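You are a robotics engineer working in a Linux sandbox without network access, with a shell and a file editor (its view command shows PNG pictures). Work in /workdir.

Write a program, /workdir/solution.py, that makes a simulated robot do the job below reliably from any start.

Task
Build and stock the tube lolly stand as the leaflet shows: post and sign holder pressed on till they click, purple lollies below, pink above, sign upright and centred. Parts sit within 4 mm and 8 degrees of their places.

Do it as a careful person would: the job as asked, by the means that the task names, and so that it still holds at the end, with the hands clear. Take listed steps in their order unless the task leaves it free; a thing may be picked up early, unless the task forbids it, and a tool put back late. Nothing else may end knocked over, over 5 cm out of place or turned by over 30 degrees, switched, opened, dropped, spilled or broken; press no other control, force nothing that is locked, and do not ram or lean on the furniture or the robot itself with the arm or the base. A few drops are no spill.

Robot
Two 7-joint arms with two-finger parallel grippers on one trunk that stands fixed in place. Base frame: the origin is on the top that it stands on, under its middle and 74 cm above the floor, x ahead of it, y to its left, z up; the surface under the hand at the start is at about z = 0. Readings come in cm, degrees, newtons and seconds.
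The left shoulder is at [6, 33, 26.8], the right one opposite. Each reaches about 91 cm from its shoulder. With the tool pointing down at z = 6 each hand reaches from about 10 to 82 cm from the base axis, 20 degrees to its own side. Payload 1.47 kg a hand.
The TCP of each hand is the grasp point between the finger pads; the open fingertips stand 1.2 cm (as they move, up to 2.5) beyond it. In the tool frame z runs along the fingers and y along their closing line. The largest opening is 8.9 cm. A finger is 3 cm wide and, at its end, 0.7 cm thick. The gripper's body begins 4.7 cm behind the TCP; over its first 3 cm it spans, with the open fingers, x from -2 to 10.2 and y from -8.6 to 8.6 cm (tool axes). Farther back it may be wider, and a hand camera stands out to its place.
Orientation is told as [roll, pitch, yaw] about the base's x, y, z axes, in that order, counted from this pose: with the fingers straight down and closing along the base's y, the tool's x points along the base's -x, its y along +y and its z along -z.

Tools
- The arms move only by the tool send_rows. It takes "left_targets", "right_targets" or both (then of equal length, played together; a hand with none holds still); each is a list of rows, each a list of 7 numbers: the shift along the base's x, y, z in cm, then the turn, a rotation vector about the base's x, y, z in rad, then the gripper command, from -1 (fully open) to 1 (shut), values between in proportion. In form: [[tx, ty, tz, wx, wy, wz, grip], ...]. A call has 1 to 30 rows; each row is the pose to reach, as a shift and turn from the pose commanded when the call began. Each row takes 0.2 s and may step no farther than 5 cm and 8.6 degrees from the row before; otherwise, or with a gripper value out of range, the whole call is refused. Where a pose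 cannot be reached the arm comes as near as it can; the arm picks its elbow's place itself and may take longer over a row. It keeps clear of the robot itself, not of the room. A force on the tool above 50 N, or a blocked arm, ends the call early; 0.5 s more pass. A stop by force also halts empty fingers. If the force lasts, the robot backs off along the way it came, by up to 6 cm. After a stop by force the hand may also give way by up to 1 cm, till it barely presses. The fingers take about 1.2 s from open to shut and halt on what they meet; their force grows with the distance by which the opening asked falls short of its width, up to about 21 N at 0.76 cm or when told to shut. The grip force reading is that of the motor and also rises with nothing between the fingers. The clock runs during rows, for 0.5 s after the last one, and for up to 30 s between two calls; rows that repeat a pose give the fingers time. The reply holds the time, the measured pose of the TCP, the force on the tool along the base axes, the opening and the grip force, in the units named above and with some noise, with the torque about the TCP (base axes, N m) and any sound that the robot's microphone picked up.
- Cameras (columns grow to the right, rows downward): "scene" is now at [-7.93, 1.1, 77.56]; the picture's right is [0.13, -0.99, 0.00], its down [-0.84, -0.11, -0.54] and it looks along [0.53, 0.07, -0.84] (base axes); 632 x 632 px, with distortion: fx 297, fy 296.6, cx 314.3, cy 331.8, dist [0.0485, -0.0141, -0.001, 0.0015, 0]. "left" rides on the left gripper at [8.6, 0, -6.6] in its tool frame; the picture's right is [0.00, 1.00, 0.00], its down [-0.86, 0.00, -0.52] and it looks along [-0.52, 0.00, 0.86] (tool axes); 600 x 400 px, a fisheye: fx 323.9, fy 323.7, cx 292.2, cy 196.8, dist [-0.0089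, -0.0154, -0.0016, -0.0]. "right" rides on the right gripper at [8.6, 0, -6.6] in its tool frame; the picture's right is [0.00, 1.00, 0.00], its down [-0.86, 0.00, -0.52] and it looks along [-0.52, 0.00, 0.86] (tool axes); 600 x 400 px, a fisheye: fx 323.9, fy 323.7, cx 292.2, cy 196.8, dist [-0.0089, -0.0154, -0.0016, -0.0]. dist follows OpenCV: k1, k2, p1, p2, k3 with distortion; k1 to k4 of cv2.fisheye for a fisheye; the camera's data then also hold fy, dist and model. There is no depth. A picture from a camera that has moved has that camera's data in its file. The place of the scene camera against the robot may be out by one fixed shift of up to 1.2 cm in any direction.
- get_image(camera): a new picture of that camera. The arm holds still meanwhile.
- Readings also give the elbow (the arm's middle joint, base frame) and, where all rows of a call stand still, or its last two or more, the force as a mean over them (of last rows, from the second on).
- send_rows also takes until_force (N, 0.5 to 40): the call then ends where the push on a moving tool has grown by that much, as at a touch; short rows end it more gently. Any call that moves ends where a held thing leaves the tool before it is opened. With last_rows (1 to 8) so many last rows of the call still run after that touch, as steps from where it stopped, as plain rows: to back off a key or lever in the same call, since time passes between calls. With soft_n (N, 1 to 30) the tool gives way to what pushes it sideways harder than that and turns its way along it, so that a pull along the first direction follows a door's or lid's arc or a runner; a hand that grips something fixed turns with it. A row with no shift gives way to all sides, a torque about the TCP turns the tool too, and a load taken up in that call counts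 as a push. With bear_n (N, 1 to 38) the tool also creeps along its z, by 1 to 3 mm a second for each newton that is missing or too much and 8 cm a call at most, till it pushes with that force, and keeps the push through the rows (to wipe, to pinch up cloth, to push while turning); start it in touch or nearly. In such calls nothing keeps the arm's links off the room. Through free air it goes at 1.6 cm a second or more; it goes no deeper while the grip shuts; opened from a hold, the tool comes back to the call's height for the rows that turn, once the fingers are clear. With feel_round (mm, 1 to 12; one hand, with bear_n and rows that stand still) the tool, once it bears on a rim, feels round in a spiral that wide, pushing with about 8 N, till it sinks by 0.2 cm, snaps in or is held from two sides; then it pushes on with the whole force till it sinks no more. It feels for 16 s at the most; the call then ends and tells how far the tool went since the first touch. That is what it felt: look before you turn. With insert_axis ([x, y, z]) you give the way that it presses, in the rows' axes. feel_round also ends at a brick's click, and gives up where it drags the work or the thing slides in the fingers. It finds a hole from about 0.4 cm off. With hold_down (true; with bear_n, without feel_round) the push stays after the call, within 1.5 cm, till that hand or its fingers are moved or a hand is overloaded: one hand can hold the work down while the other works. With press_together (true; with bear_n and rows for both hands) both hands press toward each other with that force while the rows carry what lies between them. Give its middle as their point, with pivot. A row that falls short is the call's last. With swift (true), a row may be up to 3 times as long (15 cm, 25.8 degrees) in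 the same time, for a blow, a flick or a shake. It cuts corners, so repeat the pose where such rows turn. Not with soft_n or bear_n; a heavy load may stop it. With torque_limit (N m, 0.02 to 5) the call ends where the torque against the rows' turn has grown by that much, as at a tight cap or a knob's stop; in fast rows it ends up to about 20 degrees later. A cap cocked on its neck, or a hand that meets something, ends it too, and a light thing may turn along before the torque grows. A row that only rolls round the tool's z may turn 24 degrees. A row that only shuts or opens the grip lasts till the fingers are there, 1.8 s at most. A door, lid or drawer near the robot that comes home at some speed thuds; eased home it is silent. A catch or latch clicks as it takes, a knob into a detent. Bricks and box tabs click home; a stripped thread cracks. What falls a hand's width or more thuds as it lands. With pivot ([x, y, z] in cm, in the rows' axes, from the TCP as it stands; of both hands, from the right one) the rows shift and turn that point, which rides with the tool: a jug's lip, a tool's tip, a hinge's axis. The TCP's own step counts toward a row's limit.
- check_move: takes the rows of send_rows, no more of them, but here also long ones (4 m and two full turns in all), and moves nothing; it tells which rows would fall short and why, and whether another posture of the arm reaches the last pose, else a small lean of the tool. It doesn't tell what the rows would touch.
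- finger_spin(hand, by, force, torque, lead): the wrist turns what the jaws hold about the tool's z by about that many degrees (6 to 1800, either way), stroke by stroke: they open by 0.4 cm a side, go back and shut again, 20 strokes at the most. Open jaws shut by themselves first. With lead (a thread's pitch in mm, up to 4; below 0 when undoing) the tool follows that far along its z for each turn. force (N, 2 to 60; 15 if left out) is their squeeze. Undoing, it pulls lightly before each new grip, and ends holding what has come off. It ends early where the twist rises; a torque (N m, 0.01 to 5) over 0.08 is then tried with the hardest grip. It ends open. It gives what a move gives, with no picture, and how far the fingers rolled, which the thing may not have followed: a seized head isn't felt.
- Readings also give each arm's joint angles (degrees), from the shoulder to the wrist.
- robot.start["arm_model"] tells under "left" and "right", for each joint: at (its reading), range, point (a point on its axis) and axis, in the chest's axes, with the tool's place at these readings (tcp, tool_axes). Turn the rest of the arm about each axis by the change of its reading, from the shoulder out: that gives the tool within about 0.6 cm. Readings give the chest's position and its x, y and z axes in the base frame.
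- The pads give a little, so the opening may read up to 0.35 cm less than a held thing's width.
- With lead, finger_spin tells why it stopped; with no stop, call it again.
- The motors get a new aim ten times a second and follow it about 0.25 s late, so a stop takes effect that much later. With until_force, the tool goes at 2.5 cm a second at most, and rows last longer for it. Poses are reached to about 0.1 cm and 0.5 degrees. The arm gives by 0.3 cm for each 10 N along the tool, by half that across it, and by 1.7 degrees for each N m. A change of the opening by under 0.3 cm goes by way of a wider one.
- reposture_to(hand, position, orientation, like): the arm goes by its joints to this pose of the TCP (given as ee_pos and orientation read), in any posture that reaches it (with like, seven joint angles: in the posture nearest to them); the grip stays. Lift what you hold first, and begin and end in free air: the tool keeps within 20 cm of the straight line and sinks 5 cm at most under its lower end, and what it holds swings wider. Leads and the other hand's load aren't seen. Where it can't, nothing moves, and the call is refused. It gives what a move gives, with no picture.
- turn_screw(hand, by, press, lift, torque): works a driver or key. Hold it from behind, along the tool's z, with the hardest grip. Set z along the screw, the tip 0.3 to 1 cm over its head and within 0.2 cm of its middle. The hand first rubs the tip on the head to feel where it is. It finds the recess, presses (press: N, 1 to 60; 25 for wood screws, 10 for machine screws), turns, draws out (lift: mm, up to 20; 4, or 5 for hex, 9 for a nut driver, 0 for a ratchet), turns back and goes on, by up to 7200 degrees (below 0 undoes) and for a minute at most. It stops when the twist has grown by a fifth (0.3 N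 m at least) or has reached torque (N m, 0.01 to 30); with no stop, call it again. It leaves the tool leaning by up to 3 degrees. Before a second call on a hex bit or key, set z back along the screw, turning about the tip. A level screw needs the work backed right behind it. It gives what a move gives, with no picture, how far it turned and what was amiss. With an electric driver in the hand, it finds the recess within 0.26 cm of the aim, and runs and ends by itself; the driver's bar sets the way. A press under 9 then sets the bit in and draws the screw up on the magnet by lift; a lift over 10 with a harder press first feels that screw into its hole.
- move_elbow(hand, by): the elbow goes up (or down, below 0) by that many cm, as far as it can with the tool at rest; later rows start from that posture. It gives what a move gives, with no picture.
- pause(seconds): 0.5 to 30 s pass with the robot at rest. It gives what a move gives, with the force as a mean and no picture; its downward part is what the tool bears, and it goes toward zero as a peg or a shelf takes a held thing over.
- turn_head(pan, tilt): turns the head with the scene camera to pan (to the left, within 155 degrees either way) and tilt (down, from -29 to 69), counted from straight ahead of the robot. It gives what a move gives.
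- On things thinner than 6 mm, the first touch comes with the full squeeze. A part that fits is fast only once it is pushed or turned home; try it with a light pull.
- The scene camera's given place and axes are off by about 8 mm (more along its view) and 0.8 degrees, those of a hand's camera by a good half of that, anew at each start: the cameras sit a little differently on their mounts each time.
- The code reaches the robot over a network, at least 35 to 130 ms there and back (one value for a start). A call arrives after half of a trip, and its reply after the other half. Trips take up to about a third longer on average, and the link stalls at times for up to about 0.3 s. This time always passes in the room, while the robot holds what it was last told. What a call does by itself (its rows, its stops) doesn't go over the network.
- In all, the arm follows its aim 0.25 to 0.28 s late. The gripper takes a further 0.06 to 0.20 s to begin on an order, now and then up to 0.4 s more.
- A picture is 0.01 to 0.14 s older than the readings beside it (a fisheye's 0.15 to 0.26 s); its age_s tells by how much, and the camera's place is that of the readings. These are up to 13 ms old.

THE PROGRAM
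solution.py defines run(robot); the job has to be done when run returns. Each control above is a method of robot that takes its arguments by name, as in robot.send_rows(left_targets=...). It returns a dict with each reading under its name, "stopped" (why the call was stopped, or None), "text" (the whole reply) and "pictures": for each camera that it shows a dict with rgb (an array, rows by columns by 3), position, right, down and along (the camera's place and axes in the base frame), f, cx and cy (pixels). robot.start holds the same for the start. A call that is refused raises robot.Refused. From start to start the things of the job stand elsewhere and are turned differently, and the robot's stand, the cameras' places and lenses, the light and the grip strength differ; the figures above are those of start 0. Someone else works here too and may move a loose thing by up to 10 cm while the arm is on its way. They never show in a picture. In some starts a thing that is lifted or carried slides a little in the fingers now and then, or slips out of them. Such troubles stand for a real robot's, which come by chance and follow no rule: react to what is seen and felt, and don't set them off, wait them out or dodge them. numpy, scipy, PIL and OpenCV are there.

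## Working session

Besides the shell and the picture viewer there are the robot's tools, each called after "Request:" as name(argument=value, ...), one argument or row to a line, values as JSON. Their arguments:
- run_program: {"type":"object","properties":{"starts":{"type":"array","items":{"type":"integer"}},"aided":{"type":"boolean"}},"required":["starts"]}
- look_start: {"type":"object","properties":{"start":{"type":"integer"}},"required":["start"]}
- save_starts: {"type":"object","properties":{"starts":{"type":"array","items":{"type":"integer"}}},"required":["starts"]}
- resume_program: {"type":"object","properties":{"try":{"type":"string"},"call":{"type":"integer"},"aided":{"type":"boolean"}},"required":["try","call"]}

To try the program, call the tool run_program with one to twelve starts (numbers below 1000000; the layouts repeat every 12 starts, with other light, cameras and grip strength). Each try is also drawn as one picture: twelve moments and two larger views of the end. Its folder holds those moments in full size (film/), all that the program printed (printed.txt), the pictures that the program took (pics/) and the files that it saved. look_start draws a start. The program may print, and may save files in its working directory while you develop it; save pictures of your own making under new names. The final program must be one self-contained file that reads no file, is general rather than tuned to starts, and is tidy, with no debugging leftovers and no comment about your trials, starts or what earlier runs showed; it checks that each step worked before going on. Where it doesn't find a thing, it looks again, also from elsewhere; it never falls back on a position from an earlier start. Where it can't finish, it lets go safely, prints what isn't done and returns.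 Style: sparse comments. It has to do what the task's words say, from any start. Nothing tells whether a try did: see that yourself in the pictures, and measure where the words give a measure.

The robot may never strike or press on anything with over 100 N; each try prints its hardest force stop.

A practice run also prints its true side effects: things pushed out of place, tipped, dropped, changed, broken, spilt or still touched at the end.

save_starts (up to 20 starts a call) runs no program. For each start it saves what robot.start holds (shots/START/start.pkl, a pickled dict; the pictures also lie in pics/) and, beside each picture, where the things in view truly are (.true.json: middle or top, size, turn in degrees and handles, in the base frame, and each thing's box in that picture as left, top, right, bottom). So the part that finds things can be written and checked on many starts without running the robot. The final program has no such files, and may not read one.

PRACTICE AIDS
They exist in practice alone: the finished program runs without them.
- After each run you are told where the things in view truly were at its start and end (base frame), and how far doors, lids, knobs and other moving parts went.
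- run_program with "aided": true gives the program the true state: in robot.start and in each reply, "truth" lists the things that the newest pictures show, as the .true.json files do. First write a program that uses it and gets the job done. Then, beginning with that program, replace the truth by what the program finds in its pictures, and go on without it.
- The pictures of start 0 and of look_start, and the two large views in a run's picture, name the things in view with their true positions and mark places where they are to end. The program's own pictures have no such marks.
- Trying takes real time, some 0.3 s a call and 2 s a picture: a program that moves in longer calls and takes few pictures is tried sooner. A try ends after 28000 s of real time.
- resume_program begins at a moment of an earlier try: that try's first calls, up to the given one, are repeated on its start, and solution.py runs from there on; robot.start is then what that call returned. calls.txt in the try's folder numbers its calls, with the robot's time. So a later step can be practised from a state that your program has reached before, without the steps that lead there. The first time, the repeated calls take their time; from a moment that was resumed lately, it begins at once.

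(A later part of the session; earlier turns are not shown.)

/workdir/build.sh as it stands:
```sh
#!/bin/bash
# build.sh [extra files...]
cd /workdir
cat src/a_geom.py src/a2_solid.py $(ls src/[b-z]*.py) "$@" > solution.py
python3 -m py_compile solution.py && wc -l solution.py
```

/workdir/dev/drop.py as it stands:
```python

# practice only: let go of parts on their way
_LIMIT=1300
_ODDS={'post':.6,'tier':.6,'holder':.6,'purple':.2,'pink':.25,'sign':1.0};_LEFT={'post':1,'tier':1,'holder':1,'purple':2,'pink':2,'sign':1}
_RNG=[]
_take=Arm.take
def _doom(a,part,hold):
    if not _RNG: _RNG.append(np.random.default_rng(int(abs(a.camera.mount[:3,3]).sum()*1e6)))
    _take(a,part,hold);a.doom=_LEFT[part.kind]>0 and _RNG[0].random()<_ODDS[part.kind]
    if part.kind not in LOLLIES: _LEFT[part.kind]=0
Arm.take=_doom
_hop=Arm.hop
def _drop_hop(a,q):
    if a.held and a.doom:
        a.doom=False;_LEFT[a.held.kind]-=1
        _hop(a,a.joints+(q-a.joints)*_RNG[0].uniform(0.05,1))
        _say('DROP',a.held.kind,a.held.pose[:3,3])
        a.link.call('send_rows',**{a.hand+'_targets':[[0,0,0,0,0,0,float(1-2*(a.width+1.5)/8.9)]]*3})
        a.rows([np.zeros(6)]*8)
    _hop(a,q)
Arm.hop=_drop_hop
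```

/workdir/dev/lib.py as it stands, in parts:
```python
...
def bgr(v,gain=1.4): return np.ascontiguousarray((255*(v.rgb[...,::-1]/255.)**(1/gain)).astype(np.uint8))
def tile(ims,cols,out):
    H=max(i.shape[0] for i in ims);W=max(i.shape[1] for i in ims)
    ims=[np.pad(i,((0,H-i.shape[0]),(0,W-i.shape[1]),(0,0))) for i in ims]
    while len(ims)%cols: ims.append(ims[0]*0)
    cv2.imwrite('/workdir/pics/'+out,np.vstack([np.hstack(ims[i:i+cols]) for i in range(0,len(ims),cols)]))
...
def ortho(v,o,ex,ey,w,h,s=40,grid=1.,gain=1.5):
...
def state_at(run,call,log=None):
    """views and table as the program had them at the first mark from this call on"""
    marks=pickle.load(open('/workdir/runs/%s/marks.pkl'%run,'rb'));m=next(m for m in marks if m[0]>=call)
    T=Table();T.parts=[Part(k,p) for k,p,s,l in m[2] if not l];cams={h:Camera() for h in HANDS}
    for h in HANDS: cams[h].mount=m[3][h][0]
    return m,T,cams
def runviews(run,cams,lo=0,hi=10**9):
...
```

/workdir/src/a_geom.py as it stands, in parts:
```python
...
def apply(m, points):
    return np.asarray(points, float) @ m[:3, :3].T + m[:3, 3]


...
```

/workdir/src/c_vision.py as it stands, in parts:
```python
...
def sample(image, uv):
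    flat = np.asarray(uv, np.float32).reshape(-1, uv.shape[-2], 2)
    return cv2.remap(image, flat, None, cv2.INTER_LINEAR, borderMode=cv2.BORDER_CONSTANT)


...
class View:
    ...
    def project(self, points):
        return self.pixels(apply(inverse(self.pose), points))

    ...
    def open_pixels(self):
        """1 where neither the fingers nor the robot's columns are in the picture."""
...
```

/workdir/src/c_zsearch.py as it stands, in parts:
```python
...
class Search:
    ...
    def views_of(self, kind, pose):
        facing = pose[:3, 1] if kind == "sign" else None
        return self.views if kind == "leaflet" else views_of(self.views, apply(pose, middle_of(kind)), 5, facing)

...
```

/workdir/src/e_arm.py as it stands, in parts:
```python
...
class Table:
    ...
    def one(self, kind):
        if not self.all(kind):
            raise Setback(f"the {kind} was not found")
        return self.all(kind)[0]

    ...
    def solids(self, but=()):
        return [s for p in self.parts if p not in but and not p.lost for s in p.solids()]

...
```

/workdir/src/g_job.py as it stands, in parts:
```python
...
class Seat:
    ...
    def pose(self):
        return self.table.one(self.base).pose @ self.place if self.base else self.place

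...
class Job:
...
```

Request:
run_program(
  starts=[116,117,118,119,120,121,122,123,124,125,126,127],
)

```text
start 116: the program ran to its end; ended at 864 s after 446 calls; force stops 0; side effects: none; picture: runs/047_start116/film.png
truly, at the start (base frame, cm): weighted stand foot middle [39.3, -5.7, 1.9], turned -86.0 degrees; upper tier middle [13.4, 19.2, 1.2], turned -12.0 degrees; stand sign middle [11.6, -14.1, 5.1], turned -86.0 degrees; purple tube lolly middle [42.3, 7.1, 4.0], turned 139.0 degrees; purple tube lolly middle [51.9, 38.3, 4.0], turned 41.0 degrees; purple tube lolly middle [44.1, 14.4, 4.0], turned 100.0 degrees; purple tube lolly middle [37.1, 7.5, 4.0], turned -16.0 degrees; pink tube lolly middle [24.9, -11.7, 4.0], turned -74.0 degrees; pink tube lolly middle [32.8, -22.7, 4.0], turned -56.0 degrees; pink tube lolly middle [37.1, -51.0, 4.0], turned -114.0 degrees; pink tube lolly middle [21.8, -38.3, 4.0], turned -151.0 degrees; stand post middle [20.1, 6.1, 8.2], turned -129.0 degrees; sign holder middle [22.5, -17.6, 3.9], turned -73.0 degrees; strawberry lolly tray middle [33.0, -35.0, 1.1], turned -90.0 degrees; leaflet middle [61.4, -8.1, 13.3], turned -91.0 degrees; parts block middle [17.9, 3.3, 1.3], turned -129.0 degrees
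truly, at the end (base frame, cm): weighted stand foot middle [39.3, -5.7, 1.9], turned -86.0 degrees; upper tier middle [39.3, -5.7, 13.8], turned 94.0 degrees; stand sign middle [39.2, -5.8, 25.8], turned -86.0 degrees; purple tube lolly middle [39.7, -12.2, 5.8], turned 113.0 degrees; purple tube lolly middle [32.7, -6.0, 5.8], turned -61.0 degrees; purple tube lolly middle [38.8, 0.9, 5.8], turned 88.0 degrees; purple tube lolly middle [45.9, -5.3, 5.8], turned -28.0 degrees; pink tube lolly middle [42.4, -8.3, 17.0], turned -175.0 degrees; pink tube lolly middle [36.6, -8.7, 17.0], turned -37.0 degrees; pink tube lolly middle [36.2, -3.0, 17.0], turned -124.0 degrees; pink tube lolly middle [42.0, -2.5, 17.0], turned -103.0 degrees; stand post middle [39.3, -5.7, 9.4], turned -86.0 degrees; sign holder middle [39.3, -5.7, 19.0], turned -86.0 degrees; strawberry lolly tray middle [33.0, -35.0, 1.1], turned -90.0 degrees; grape lolly tray middle [33.0, 29.0, 1.1], turned -90.0 degrees
The stand is built and stocked.

start 117: the program ran to its end; ended at 840 s after 425 calls; force stops 0; side effects: none; picture: runs/047_start117/film.png
truly, at the start (base frame, cm): weighted stand foot middle [33.6, 3.1, 1.9], turned -90.0 degrees; upper tier middle [15.6, 17.6, 1.2], turned -59.0 degrees; stand sign middle [16.0, -13.9, 5.1], turned -76.0 degrees; purple tube lolly middle [28.3, 44.9, 4.0], turned 146.0 degrees; purple tube lolly middle [16.4, 36.4, 4.0], turned -135.0 degrees; purple tube lolly middle [27.0, 22.1, 4.0], turned -43.0 degrees; pink tube lolly middle [20.1, -4.1, 4.0], turned -31.0 degrees; pink tube lolly middle [24.1, -17.3, 4.0], turned 42.0 degrees; pink tube lolly middle [4.7, -15.8, 4.0], turned -3.0 degrees; pink tube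 lolly middle [29.2, -33.9, 4.4], turned 150.0 degrees; stand post middle [13.0, 4.2, 8.2], turned -90.0 degrees; sign holder middle [29.4, -15.8, 3.9], turned 163.0 degrees; leaflet middle [55.6, -1.6, 13.3], turned -89.0 degrees; grape lolly tray middle [28.0, 34.0, 1.1], turned -90.0 degrees
truly, at the end (base frame, cm): weighted stand foot middle [33.6, 3.1, 1.9], turned -90.0 degrees; upper tier middle [33.6, 3.0, 13.8], turned -89.0 degrees; stand sign middle [33.6, 3.1, 25.8], turned -90.0 degrees; purple tube lolly middle [33.7, 9.7, 5.8], turned 26.0 degrees; purple tube lolly middle [40.2, 3.1, 5.8], turned 135.0 degrees; purple tube lolly middle [33.6, -3.6, 5.8], turned 85.0 degrees; purple tube lolly middle [27.1, 3.1, 5.8], turned -73.0 degrees; pink tube lolly middle [36.5, 0.1, 17.0], turned 44.0 degrees; pink tube lolly middle [30.7, 5.9, 17.0], turned 163.0 degrees; pink tube lolly middle [36.4, 5.9, 17.0], turned 11.0 degrees; pink tube lolly middle [30.7, 0.1, 17.0], turned -179.0 degrees; stand post middle [33.6, 3.1, 9.4], turned -90.0 degrees; sign holder middle [33.6, 3.0, 19.0], turned -91.0 degrees; strawberry lolly tray middle [34.5, -34.0, 1.1], turned -120.0 degrees; grape lolly tray middle [28.0, 34.0, 1.1], turned -90.0 degrees
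The stand is built and stocked.

start 118: the program ran to its end; ended at 779 s after 412 calls; force stops 0; side effects: none; picture: runs/047_start118/film.png
truly, at the start (base frame, cm): weighted stand foot middle [40.5, 1.0, 1.9], turned 0.0 degrees; upper tier middle [36.4, 20.7, 1.2], turned -93.0 degrees; stand sign middle [21.9, -12.3, 5.1], turned -84.0 degrees; purple tube lolly middle [20.3, 27.3, 4.0], turned 2.0 degrees; purple tube lolly middle [25.9, 23.5, 4.0], turned -78.0 degrees; purple tube lolly middle [45.8, 37.4, 4.0], turned 176.0 degrees; purple tube lolly middle [22.8, 49.9, 4.0], turned 73.0 degrees; pink tube lolly middle [31.1, -17.7, 4.0], turned 175.0 degrees; pink tube lolly middle [44.0, -13.2, 4.0], turned 102.0 degrees; pink tube lolly middle [27.7, -6.3, 4.0], turned -20.0 degrees; pink tube lolly middle [44.5, -31.1, 4.0], turned -41.0 degrees; stand post middle [22.6, 9.7, 8.2], turned -109.0 degrees; sign holder middle [13.7, 18.4, 3.9], turned -149.0 degrees; leaflet middle [61.4, 5.7, 13.3], turned -90.0 degrees; grape lolly tray middle [33.0, 39.0, 1.1], turned -90.0 degrees; parts block middle [21.5, 6.4, 1.3], turned -109.0 degrees
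truly, at the end (base frame, cm): weighted stand foot middle [40.5, 1.0, 1.9], turned 0.0 degrees; upper tier middle [40.5, 1.1, 13.8], turned 180.0 degrees; stand sign middle [40.5, 1.0, 25.8], turned 0.0 degrees; purple tube lolly middle [40.5, -5.5, 5.8], turned -28.0 degrees; purple tube lolly middle [47.1, 1.1, 5.8], turned -121.0 degrees; purple tube lolly middle [33.9, 1.0, 5.8], turned 131.0 degrees; purple tube lolly middle [40.5, 7.6, 5.8], turned -2.0 degrees; pink tube lolly middle [37.6, 4.0, 17.0], turned -94.0 degrees; pink tube lolly middle [37.6, -1.8, 17.0], turned -169.0 degrees; pink tube lolly middle [43.4, 4.0, 17.0], turned -144.0 degrees; pink tube lolly middle [43.4, -1.8, 17.0], turned -102.0 degrees; stand post middle [40.5, 1.0, 9.4], turned 0.0 degrees; sign holder middle [40.5, 1.0, 19.0], turned 180.0 degrees; grape lolly tray middle [33.0, 39.0, 1.1], turned -90.0 degrees; strawberry lolly tray middle [33.9, -25.5, 1.1], turned -86.0 degrees
The stand is built and stocked.

start 119: the program ran to its end; ended at 798 s after 407 calls; force stops 0; side effects: none; picture: runs/047_start119/film.png
truly, at the start (base frame, cm): weighted stand foot middle [35.3, 7.7, 1.9], turned -81.0 degrees; upper tier middle [14.6, 21.5, 1.2], turned 3.0 degrees; stand sign middle [23.2, -9.7, 5.1], turned -93.0 degrees; purple tube lolly middle [21.5, 40.1, 4.0], turned -33.0 degrees; purple tube lolly middle [34.6, 49.5, 4.0], turned -44.0 degrees; purple tube lolly middle [44.2, 20.9, 4.0], turned -128.0 degrees; purple tube lolly middle [33.1, 27.9, 4.0], turned -94.0 degrees; pink tube lolly middle [41.4, -16.4, 4.0], turned 129.0 degrees; pink tube lolly middle [41.4, -31.5, 4.4], turned -46.0 degrees; pink tube lolly middle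 [14.6, -19.5, 4.0], turned -55.0 degrees; pink tube lolly middle [29.7, -10.7, 4.0], turned 81.0 degrees; stand post middle [16.2, 9.1, 8.2], turned -84.0 degrees; sign holder middle [13.2, -10.4, 3.9], turned 172.0 degrees; leaflet middle [59.7, -1.0, 13.3], turned -94.0 degrees; grape lolly tray middle [33.0, 39.0, 1.1], turned -90.0 degrees; sign rest middle [23.2, -9.7, 1.0], turned -93.0 degrees
truly, at the end (base frame, cm): weighted stand foot middle [35.4, 7.7, 1.9], turned -81.0 degrees; upper tier middle [35.4, 7.7, 13.8], turned -82.0 degrees; stand sign middle [35.5, 7.8, 25.8], turned -81.0 degrees; purple tube lolly middle [36.4, 1.2, 5.8], turned -99.0 degrees; purple tube lolly middle [28.9, 6.7, 5.8], turned 175.0 degrees; purple tube lolly middle [41.9, 8.7, 5.8], turned -134.0 degrees; purple tube lolly middle [34.3, 14.2, 5.8], turned -130.0 degrees; pink tube lolly middle [32.9, 4.4, 17.0], turned 136.0 degrees; pink tube lolly middle [32.1, 10.2, 17.0], turned -67.0 degrees; pink tube lolly middle [37.8, 11.0, 17.0], turned 164.0 degrees; pink tube lolly middle [38.6, 5.2, 17.0], turned 58.0 degrees; stand post middle [35.4, 7.7, 9.4], turned -81.0 degrees; sign holder middle [35.4, 7.7, 19.0], turned 99.0 degrees; strawberry lolly tray middle [36.4, -27.9, 1.1], turned -98.0 degrees; grape lolly tray middle [33.0, 39.0, 1.1], turned -90.0 degrees
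The stand is built and stocked.

start 120: the program ran to its end; ended at 1144 s after 560 calls; force stops 0; side effects: none; picture: runs/047_start120/film.png
truly, at the start (base frame, cm): weighted stand foot middle [36.8, -4.1, 1.9], turned 82.0 degrees; upper tier middle [35.0, 17.2, 1.2], turned 46.0 degrees; stand sign middle [20.5, -8.8, 5.1], turned -68.0 degrees; purple tube lolly middle [30.7, 51.3, 4.0], turned -66.0 degrees; purple tube lolly middle [48.6, 39.6, 4.0], turned -71.0 degrees; purple tube lolly middle [22.3, 19.3, 4.0], turned 115.0 degrees; purple tube lolly middle [46.8, 28.1, 4.0], turned 18.0 degrees; pink tube lolly middle [14.6, -18.0, 4.0], turned 124.0 degrees; pink tube lolly middle [31.0, -16.5, 4.0], turned 3.0 degrees; pink tube lolly middle [20.2, -16.9, 4.0], turned 93.0 degrees; pink tube lolly middle [37.7, -36.1, 4.0], turned -101.0 degrees; stand post middle [19.4, 11.4, 8.2], turned -108.0 degrees; sign holder middle [3.4, 17.2, 3.9], turned -92.0 degrees; leaflet middle [59.6, 10.8, 13.3], turned -90.0 degrees; grape lolly tray middle [33.0, 39.0, 1.1], turned -90.0 degrees; strawberry lolly tray middle [33.0, -25.0, 1.1], turned -90.0 degrees
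truly, at the end (base frame, cm): weighted stand foot middle [36.8, -4.2, 1.9], turned 82.0 degrees; upper tier middle [36.8, -4.1, 13.8], turned -98.0 degrees; stand sign middle [36.9, -4.1, 25.8], turned -98.0 degrees; purple tube lolly middle [30.2, -3.3, 5.8], turned -148.0 degrees; purple tube lolly middle [37.7, 2.3, 5.8], turned -124.0 degrees; purple tube lolly middle [35.9, -10.6, 5.8], turned 47.0 degrees; purple tube lolly middle [43.3, -5.0, 5.8], turned 41.0 degrees; pink tube lolly middle [34.3, -0.9, 17.0], turned 71.0 degrees; pink tube lolly middle [39.2, -7.4, 17.0], turned 64.0 degrees; pink tube lolly middle [40.0, -1.7, 17.0], turned -125.0 degrees; pink tube lolly middle [33.5, -6.6, 17.0], turned -77.0 degrees; stand post middle [36.8, -4.2, 9.4], turned -98.0 degrees; sign holder middle [36.8, -4.1, 19.0], turned -98.0 degrees; grape lolly tray middle [33.0, 39.0, 1.1], turned -90.0 degrees; strawberry lolly tray middle [33.5, -25.8, 1.1], turned -89.0 degrees; leaflet middle [59.6, 10.8, 13.3], turned -90.0 degrees
Setback: the purple slipped out of the fingers.
The stand is built and stocked.

start 121: the program ran to its end; ended at 1145 s after 574 calls; force stops 0; side effects: none; picture: runs/047_start121/film.png
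truly, at the start (base frame, cm): weighted stand foot middle [35.8, 6.4, 1.9], turned -90.0 degrees; upper tier middle [34.1, 23.3, 1.2], turned -98.0 degrees; stand sign middle [29.3, -8.8, 5.1], turned -123.0 degrees; purple tube lolly middle [19.4, 18.9, 4.0], turned 9.0 degrees; purple tube lolly middle [38.9, 50.4, 4.0], turned 110.0 degrees; purple tube lolly middle [13.8, 43.5, 4.0], turned 22.0 degrees; purple tube lolly middle [6.8, 12.1, 4.0], turned 19.0 degrees; pink tube lolly middle [48.2, -19.1, 4.0], turned -57.0 degrees; pink tube lolly middle [35.5, -33.9, 4.4], turned 132.0 degrees; pink tube lolly middle [29.3, -22.8, 4.4], turned -167.0 degrees; pink tube lolly middle [26.5, -16.5, 4.0], turned -11.0 degrees; stand post middle [20.3, 10.2, 8.2], turned -83.0 degrees; sign holder middle [23.6, -4.0, 0.8], turned 176.0 degrees; sign rest middle [29.3, -8.9, 1.0], turned -123.0 degrees; leaflet middle [57.8, 14.1, 13.3], turned -91.0 degrees; strawberry lolly tray middle [33.6, -29.0, 1.1], turned -102.0 degrees
truly, at the end (base frame, cm): weighted stand foot middle [35.8, 6.4, 1.9], turned -90.0 degrees; upper tier middle [35.8, 6.4, 13.8], turned 89.0 degrees; stand sign middle [35.9, 6.4, 25.8], turned -90.0 degrees; purple tube lolly middle [35.8, -0.1, 5.8], turned -6.0 degrees; purple tube lolly middle [35.8, 13.1, 5.8], turned 17.0 degrees; purple tube lolly middle [42.4, 6.4, 5.8], turned -142.0 degrees; purple tube lolly middle [29.2, 6.5, 5.8], turned 19.0 degrees; pink tube lolly middle [32.8, 3.6, 17.0], turned -37.0 degrees; pink tube lolly middle [38.7, 3.4, 17.0], turned 102.0 degrees; pink tube lolly middle [32.9, 9.4, 17.0], turned 14.0 degrees; pink tube lolly middle [38.7, 9.3, 17.0], turned 109.0 degrees; stand post middle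 [35.8, 6.4, 9.4], turned -90.0 degrees; sign holder middle [35.8, 6.4, 19.0], turned 90.0 degrees; leaflet middle [57.8, 14.1, 13.3], turned -91.0 degrees; strawberry lolly tray middle [33.6, -29.0, 1.1], turned -102.0 degrees; grape lolly tray middle [33.0, 39.0, 1.1], turned -90.0 degrees
Setback: the purple slipped out of the fingers.
Setback: the holder slipped out of the fingers.
The stand is built and stocked.

start 122: the program ran to its end; ended at 917 s after 423 calls; force stops 0; side effects: none; picture: runs/047_start122/film.png
truly, at the start (base frame, cm): weighted stand foot middle [35.1, 10.8, 1.9], turned -93.0 degrees; upper tier middle [24.6, 28.4, 1.2], turned -79.0 degrees; stand sign middle [22.2, -6.0, 5.1], turned -91.0 degrees; purple tube lolly middle [39.0, 24.0, 4.0], turned -86.0 degrees; purple tube lolly middle [12.8, 24.4, 4.0], turned -122.0 degrees; purple tube lolly middle [52.7, 31.3, 4.0], turned 41.0 degrees; purple tube lolly middle [44.7, 54.0, 4.0], turned 117.0 degrees; pink tube lolly middle [14.5, 0.4, 4.0], turned -29.0 degrees; pink tube lolly middle [15.6, -13.9, 4.0], turned 21.0 degrees; pink tube lolly middle [39.2, -9.5, 4.0], turned -131.0 degrees; pink tube lolly middle [23.5, -16.8, 4.0], turned -7.0 degrees; stand post middle [18.5, 15.8, 8.2], turned -94.0 degrees; sign holder middle [31.0, -3.1, 3.9], turned 98.0 degrees; leaflet middle [56.4, 4.4, 13.3], turned -90.0 degrees; grape lolly tray middle [33.0, 44.0, 1.1], turned -90.0 degrees; strawberry lolly tray middle [36.6, -17.4, 1.1], turned -104.0 degrees
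truly, at the end (base frame, cm): weighted stand foot middle [35.1, 10.8, 1.9], turned -93.0 degrees; upper tier middle [35.1, 10.8, 13.8], turned -93.0 degrees; stand sign middle [35.1, 10.9, 25.8], turned -92.0 degrees; purple tube lolly middle [28.6, 11.1, 5.8], turned -119.0 degrees; purple tube lolly middle [41.7, 10.4, 5.8], turned 145.0 degrees; purple tube lolly middle [34.9, 4.2, 5.8], turned -66.0 degrees; purple tube lolly middle [35.5, 17.4, 5.8], turned 54.0 degrees; pink tube lolly middle [32.4, 13.9, 17.0], turned -76.0 degrees; pink tube lolly middle [37.8, 7.8, 17.0], turned -12.0 degrees; pink tube lolly middle [32.1, 8.1, 17.0], turned -135.0 degrees; pink tube lolly middle [38.2, 13.5, 17.0], turned 96.0 degrees; stand post middle [35.1, 10.8, 9.4], turned -93.0 degrees; sign holder middle [35.1, 10.8, 19.0], turned 87.0 degrees; grape lolly tray middle [33.0, 44.0, 1.1], turned -90.0 degrees; strawberry lolly tray middle [36.6, -17.4, 1.1], turned -104.0 degrees
The stand is built and stocked.

start 123: the program ran to its end; ended at 833 s after 416 calls; force stops 0; side effects: none; picture: runs/047_start123/film.png
truly, at the start (base frame, cm): weighted stand foot middle [36.8, 5.2, 1.9], turned -97.0 degrees; upper tier middle [17.5, 23.2, 1.2], turned 96.0 degrees; stand sign middle [16.3, -14.7, 5.1], turned -63.0 degrees; purple tube lolly middle [54.4, 40.1, 4.0], turned -158.0 degrees; purple tube lolly middle [15.2, 13.3, 4.0], turned 74.0 degrees; purple tube lolly middle [31.8, 32.2, 4.4], turned -62.0 degrees; purple tube lolly middle [33.9, 19.6, 4.0], turned 64.0 degrees; pink tube lolly middle [50.0, -23.4, 4.0], turned 96.0 degrees; pink tube lolly middle [45.5, -28.9, 4.0], turned -65.0 degrees; pink tube lolly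 middle [37.4, -10.2, 4.0], turned 164.0 degrees; pink tube lolly middle [33.7, -16.1, 4.0], turned -132.0 degrees; stand post middle [21.8, 6.5, 8.2], turned -91.0 degrees; sign holder middle [14.3, -4.8, 3.9], turned 36.0 degrees; grape lolly tray middle [37.3, 30.8, 1.1], turned -89.0 degrees; leaflet middle [59.2, 3.5, 13.3], turned -94.0 degrees; parts block middle [21.8, 3.0, 1.3], turned -91.0 degrees
truly, at the end (base frame, cm): weighted stand foot middle [36.8, 5.2, 1.9], turned -97.0 degrees; upper tier middle [36.8, 5.2, 13.8], turned 86.0 degrees; stand sign middle [37.0, 5.2, 25.8], turned -97.0 degrees; purple tube lolly middle [36.1, -1.3, 5.8], turned 75.0 degrees; purple tube lolly middle [30.3, 6.0, 5.8], turned 22.0 degrees; purple tube lolly middle [43.4, 4.4, 5.8], turned -99.0 degrees; purple tube lolly middle [37.6, 11.8, 5.8], turned 117.0 degrees; pink tube lolly middle [39.9, 7.9, 17.0], turned -149.0 degrees; pink tube lolly middle [39.5, 2.1, 17.0], turned -131.0 degrees; pink tube lolly middle [34.1, 8.3, 17.0], turned 162.0 degrees; pink tube lolly middle [33.8, 2.5, 17.0], turned -150.0 degrees; stand post middle [36.8, 5.2, 9.4], turned -97.0 degrees; sign holder middle [36.9, 5.2, 19.0], turned 83.0 degrees; grape lolly tray middle [37.3, 30.8, 1.1], turned -89.0 degrees; strawberry lolly tray middle [33.0, -30.0, 1.1], turned -90.0 degrees
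The stand is built and stocked.

start 124: the program ran to its end; ended at 739 s after 408 calls; force stops 0; side effects: none; picture: runs/047_start124/film.png
truly, at the start (base frame, cm): weighted stand foot middle [34.1, 5.9, 1.9], turned -92.0 degrees; upper tier middle [17.0, 18.2, 1.2], turned 78.0 degrees; stand sign middle [24.7, -12.5, 5.1], turned -104.0 degrees; purple tube lolly middle [30.1, 20.1, 4.0], turned -30.0 degrees; purple tube lolly middle [42.7, 18.6, 4.0], turned 75.0 degrees; purple tube lolly middle [22.9, 31.2, 4.0], turned 60.0 degrees; purple tube lolly middle [46.5, 34.2, 4.4], turned 64.0 degrees; pink tube lolly middle [37.9, -9.8, 4.0], turned 22.0 degrees; pink tube lolly middle [17.8, -15.4, 4.0], turned -168.0 degrees; pink tube lolly middle [6.3, -22.3, 4.0], turned -104.0 degrees; pink tube lolly middle [39.5, -16.0, 4.0], turned -118.0 degrees; stand post middle [17.0, 4.8, 8.2], turned -99.0 degrees; sign holder middle [47.1, -14.0, 3.9], turned -41.0 degrees; grape lolly tray middle [41.8, 32.3, 1.1], turned -84.0 degrees; sign rest middle [24.7, -12.5, 1.0], turned -104.0 degrees; leaflet middle [61.6, -7.7, 13.3], turned -90.0 degrees
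truly, at the end (base frame, cm): weighted stand foot middle [34.1, 5.9, 1.9], turned -92.0 degrees; upper tier middle [34.1, 5.9, 13.8], turned 88.0 degrees; stand sign middle [34.1, 5.9, 25.8], turned -91.0 degrees; purple tube lolly middle [34.3, 12.6, 5.8], turned -32.0 degrees; purple tube lolly middle [33.9, -0.7, 5.8], turned 44.0 degrees; purple tube lolly middle [40.7, 5.7, 5.8], turned 28.0 degrees; purple tube lolly middle [27.5, 6.1, 5.8], turned 17.0 degrees; pink tube lolly middle [36.8, 3.0, 17.0], turned 123.0 degrees; pink tube lolly middle [37.1, 8.8, 17.0], turned -123.0 degrees; pink tube lolly middle [31.3, 9.0, 17.0], turned -45.0 degrees; pink tube lolly middle [31.1, 3.2, 17.0], turned 164.0 degrees; stand post middle [34.1, 5.9, 9.4], turned -91.0 degrees; sign holder middle [34.1, 6.0, 19.0], turned -91.0 degrees; grape lolly tray middle [41.8, 32.3, 1.1], turned -84.0 degrees; strawberry lolly tray middle [33.0, -30.0, 1.1], turned -90.0 degrees
The stand is built and stocked.

start 125: the program ran to its end; ended at 778 s after 409 calls; force stops 0; side effects: none; picture: runs/047_start125/film.png
truly, at the start (base frame, cm): weighted stand foot middle [37.4, 5.3, 1.9], turned -82.0 degrees; upper tier middle [25.0, 24.3, 1.2], turned -92.0 degrees; stand sign middle [21.2, -15.0, 5.1], turned -91.0 degrees; purple tube lolly middle [46.1, 28.6, 4.0], turned 133.0 degrees; purple tube lolly middle [8.7, 19.2, 4.0], turned -125.0 degrees; purple tube lolly middle [42.2, 22.3, 4.0], turned -62.0 degrees; purple tube lolly middle [34.3, 21.3, 4.0], turned 108.0 degrees; pink tube lolly middle [40.1, -9.1, 4.0], turned -176.0 degrees; pink tube lolly middle [34.5, -7.7, 4.0], turned 3.0 degrees; pink tube lolly middle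 [23.3, -3.9, 4.0], turned 44.0 degrees; pink tube lolly middle [25.3, -35.9, 4.0], turned -159.0 degrees; stand post middle [17.8, 10.2, 8.2], turned -77.0 degrees; sign holder middle [10.4, -5.2, 3.9], turned -163.0 degrees; grape lolly tray middle [33.0, 39.0, 1.1], turned -90.0 degrees; leaflet middle [59.7, 9.2, 13.3], turned -91.0 degrees; sign rest middle [21.2, -15.0, 1.0], turned -91.0 degrees
truly, at the end (base frame, cm): weighted stand foot middle [37.4, 5.3, 1.9], turned -82.0 degrees; upper tier middle [37.5, 5.3, 13.8], turned -82.0 degrees; stand sign middle [37.6, 5.4, 25.8], turned -82.0 degrees; purple tube lolly middle [30.9, 4.4, 5.8], turned 36.0 degrees; purple tube lolly middle [38.4, -1.2, 5.8], turned -87.0 degrees; purple tube lolly middle [44.0, 6.3, 5.8], turned -84.0 degrees; purple tube lolly middle [36.6, 11.9, 5.8], turned 86.0 degrees; pink tube lolly middle [40.8, 2.8, 17.0], turned -170.0 degrees; pink tube lolly middle [34.2, 7.8, 17.0], turned 116.0 degrees; pink tube lolly middle [35.0, 2.1, 17.0], turned -8.0 degrees; pink tube lolly middle [40.0, 8.6, 17.0], turned -106.0 degrees; stand post middle [37.4, 5.3, 9.4], turned -82.0 degrees; sign holder middle [37.5, 5.3, 19.0], turned 98.0 degrees; grape lolly tray middle [33.0, 39.0, 1.1], turned -90.0 degrees; strawberry lolly tray middle [33.0, -25.0, 1.1], turned -90.0 degrees; leaflet middle [59.7, 9.2, 13.3], turned -91.0 degrees
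The stand is built and stocked.

start 126: the program ran to its end; ended at 805 s after 401 calls; force stops 0; side effects: none; picture: runs/047_start126/film.png
truly, at the start (base frame, cm): weighted stand foot middle [35.7, 1.4, 1.9], turned 94.0 degrees; upper tier middle [35.9, 19.0, 1.2], turned -86.0 degrees; stand sign middle [19.8, -8.0, 5.1], turned -85.0 degrees; purple tube lolly middle [25.0, 27.0, 4.0], turned 69.0 degrees; purple tube lolly middle [45.0, 31.3, 4.0], turned 2.0 degrees; purple tube lolly middle [20.5, 42.7, 4.0], turned 96.0 degrees; pink tube lolly middle [22.9, -19.1, 4.0], turned -123.0 degrees; pink tube lolly middle [44.1, -14.5, 4.0], turned -27.0 degrees; pink tube lolly middle [49.3, -31.6, 4.0], turned 40.0 degrees; stand post middle [18.9, 9.7, 8.2], turned -71.0 degrees; sign holder middle [23.2, 17.9, 3.9], turned -82.0 degrees; leaflet middle [58.5, 3.2, 13.3], turned -92.0 degrees; grape lolly tray middle [33.0, 39.0, 1.1], turned -90.0 degrees; strawberry lolly tray middle [33.0, -25.0, 1.1], turned -90.0 degrees; sign rest middle [19.8, -8.0, 1.0], turned -85.0 degrees; parts block middle [20.0, 6.4, 1.3], turned -71.0 degrees
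truly, at the end (base frame, cm): weighted stand foot middle [35.7, 1.4, 1.9], turned 94.0 degrees; upper tier middle [35.7, 1.4, 13.8], turned 96.0 degrees; stand sign middle [35.8, 1.5, 25.8], turned -86.0 degrees; purple tube lolly middle [29.2, 1.0, 5.8], turned 13.0 degrees; purple tube lolly middle [36.1, -5.2, 5.8], turned -87.0 degrees; purple tube lolly middle [35.3, 8.1, 5.8], turned -39.0 degrees; purple tube lolly middle [42.3, 1.8, 5.8], turned 10.0 degrees; pink tube lolly middle [38.3, 4.7, 17.0], turned -72.0 degrees; pink tube lolly middle [38.9, -1.1, 17.0], turned 68.0 degrees; pink tube lolly middle [33.1, -1.8, 17.0], turned 77.0 degrees; pink tube lolly middle [32.6, 4.0, 17.0], turned -131.0 degrees; stand post middle [35.7, 1.4, 9.4], turned -87.0 degrees; sign holder middle [35.7, 1.4, 19.0], turned -86.0 degrees; grape lolly tray middle [33.0, 39.0, 1.1], turned -90.0 degrees; strawberry lolly tray middle [33.0, -25.0, 1.1], turned -90.0 degrees
The stand is built and stocked.

start 127: the program ran to its end; ended at 775 s after 417 calls; force stops 0; side effects: none; picture: runs/047_start127/film.png
truly, at the start (base frame, cm): weighted stand foot middle [39.5, 4.4, 1.9], turned -3.0 degrees; upper tier middle [38.0, 22.4, 1.2], turned 177.0 degrees; stand sign middle [13.3, 2.7, 5.1], turned -98.0 degrees; purple tube lolly middle [39.2, 38.0, 4.4], turned 35.0 degrees; purple tube lolly middle [51.6, 37.8, 4.0], turned 59.0 degrees; purple tube lolly middle [9.9, 25.6, 4.0], turned -162.0 degrees; purple tube lolly middle [32.0, 54.0, 4.0], turned -80.0 degrees; pink tube lolly middle [20.8, -11.9, 4.0], turned 109.0 degrees; pink tube lolly middle [27.2, 1.0, 4.0], turned 80.0 degrees; pink tube lolly middle [14.9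, -13.5, 4.0], turned -56.0 degrees; pink tube lolly middle [27.4, -12.5, 4.0], turned -94.0 degrees; stand post middle [16.8, 20.1, 8.2], turned -60.0 degrees; sign holder middle [24.3, 8.5, 1.7], turned -58.0 degrees; grape lolly tray middle [35.8, 39.4, 1.1], turned -91.0 degrees; strawberry lolly tray middle [33.0, -25.0, 1.1], turned -90.0 degrees; leaflet middle [61.0, 4.2, 13.3], turned -90.0 degrees
truly, at the end (base frame, cm): weighted stand foot middle [39.5, 4.4, 1.9], turned -3.0 degrees; upper tier middle [39.5, 4.4, 13.8], turned 178.0 degrees; stand sign middle [39.4, 4.3, 25.8], turned -3.0 degrees; purple tube lolly middle [39.9, 11.0, 5.8], turned 3.0 degrees; purple tube lolly middle [39.1, -2.2, 5.8], turned -34.0 degrees; purple tube lolly middle [46.1, 4.1, 5.8], turned 150.0 degrees; purple tube lolly middle [32.9, 4.7, 5.8], turned -67.0 degrees; pink tube lolly middle [42.5, 7.1, 17.0], turned 151.0 degrees; pink tube lolly middle [36.5, 1.6, 17.0], turned 93.0 degrees; pink tube lolly middle [36.7, 7.3, 17.0], turned -44.0 degrees; pink tube lolly middle [42.3, 1.3, 17.0], turned -158.0 degrees; stand post middle [39.5, 4.4, 9.4], turned -3.0 degrees; sign holder middle [39.5, 4.4, 19.0], turned -2.0 degrees; grape lolly tray middle [35.8, 39.4, 1.1], turned -91.0 degrees; strawberry lolly tray middle [33.0, -25.0, 1.1], turned -90.0 degrees
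The stand is built and stocked.
```

View /workdir/runs/047_start121/film.png

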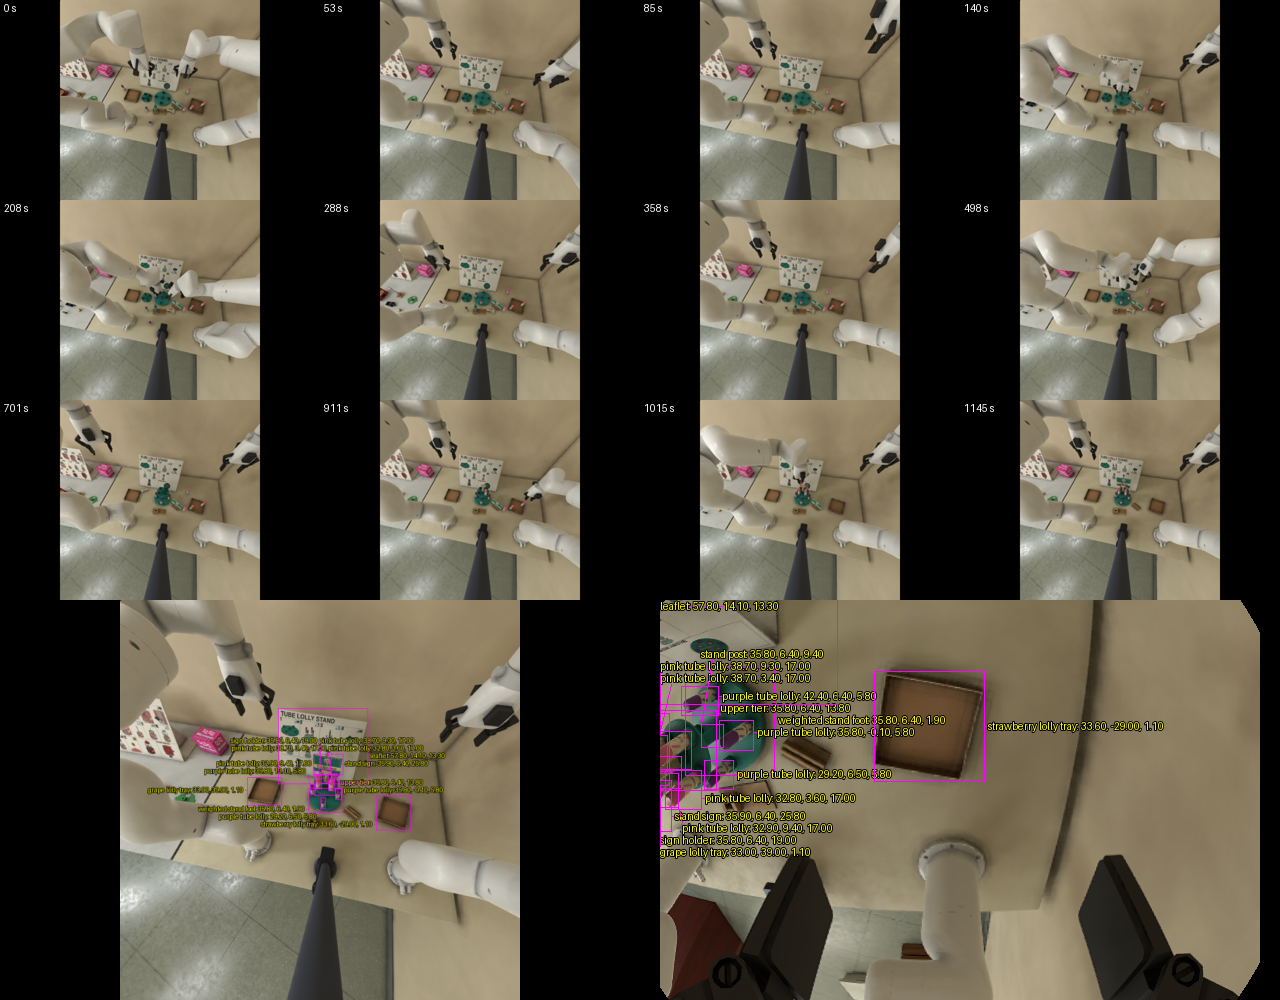

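```bash
cd /workdir && cat > /tmp/l.py <<'E'
exec(open('dev/lib.py').read())
run='046_start107';m,T,cams=state_at(run,440)
V=runviews(run,cams,0,460)
L=T.one('leaflet').solids()[0]
def sc(v):
    c=np.array([L.centre+a*21*L.axes[:,1]+b*15*L.axes[:,2] for a in np.linspace(-1,1,7) for b in np.linspace(-1,1,5)]);uv=v.project(c)
    return (sample(v.open_pixels(),uv)>.5).mean()-np.linalg.norm(v.pose[:3,3]-L.centre)/150
V.sort(key=sc,reverse=True)
ims=[ortho(v,L.centre,-L.axes[:,1],L.axes[:,2],(-21,21),(-15,15),s=18,grid=100) for v in V[:2]]
s=apply(T.one('sign').pose,(0,0,0))
W=[v for v in V if v.call>405]
W=views_of(W,s,8)
W=sorted(W,key=lambda v:(v.pose[:3,3]-s)@T.one('sign').pose[:3,1])
ims+=[cv2.resize(bgr(v)[::-1,::-1],(756,504)) for v in (W[0],W[-1])]
tile(ims,2,'leaf.png')
E
python3 /tmp/l.py
```

```text
(no output)
```

View /workdir/pics/leaf.png

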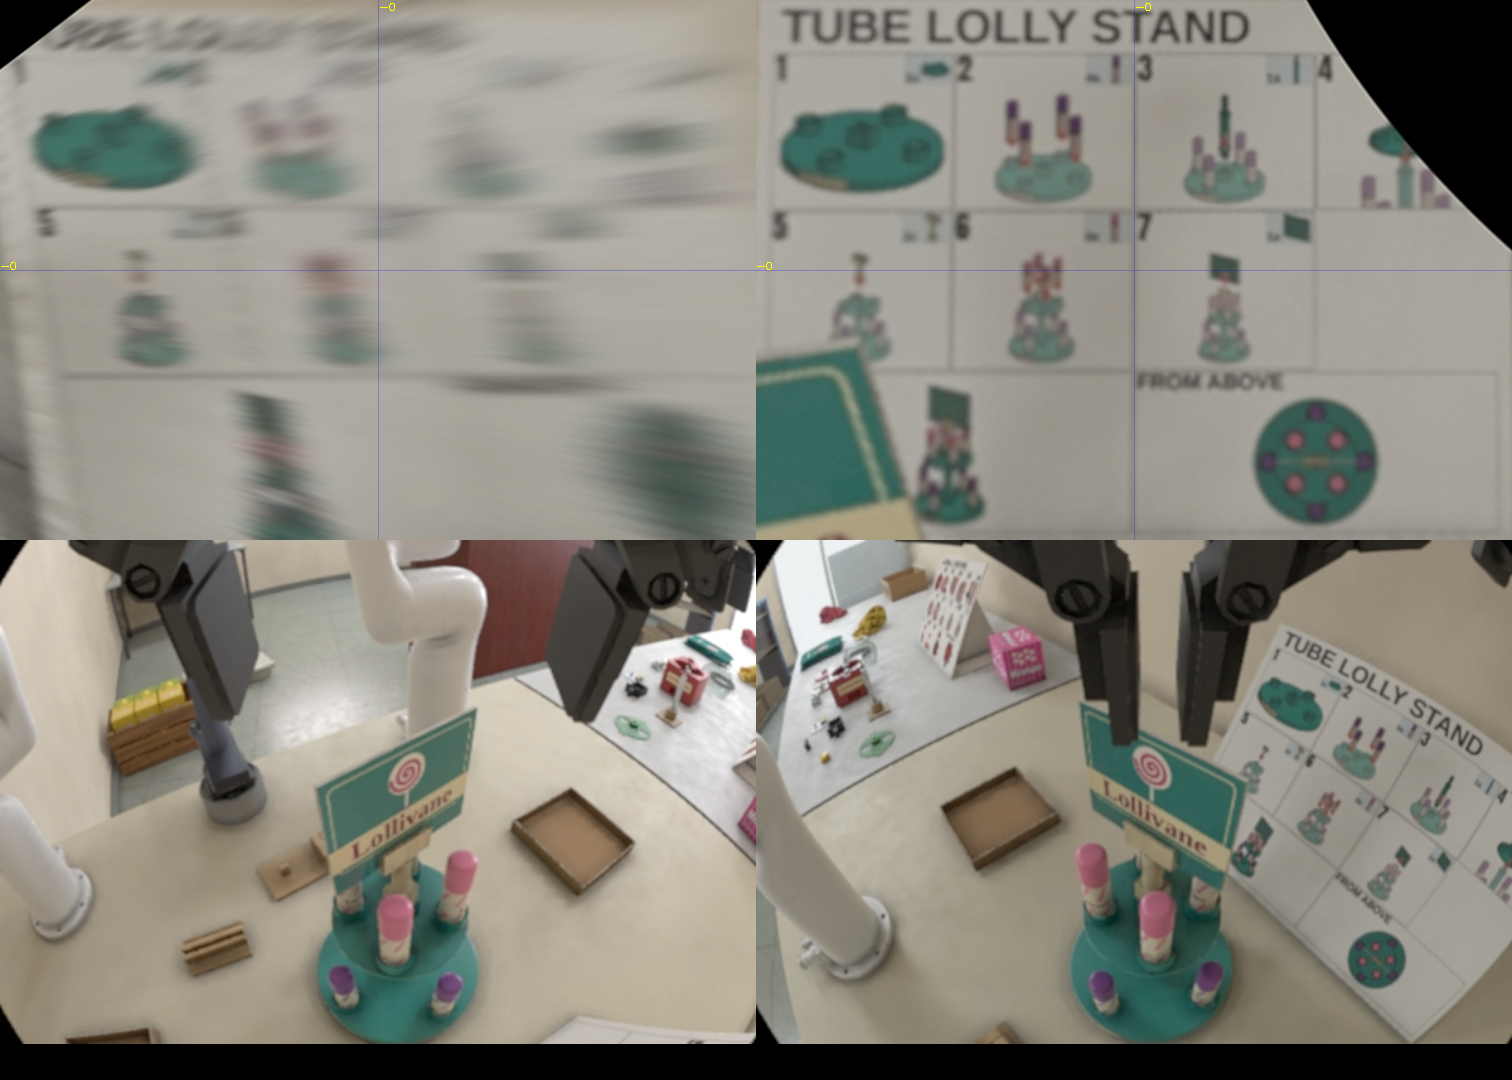

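```bash
cd /workdir && cat > dev/drop4.py <<'E'

_ODDS.update(sign=1,purple=0,pink=0,tier=0,post=0,holder=0)
E
cat > dev/stop1.py <<'E'

_lift=Job.lift_obstacle
def _stop(j,parts):
    if parts and parts[0].kind=='sign' or not parts: raise RuntimeError('enough')
    return _lift(j,parts)
Job.lift_obstacle=_stop
E
./build.sh dev/rec.py dev/drop.py dev/drop4.py dev/stop1.py
```

```text
2102 solution.py
```

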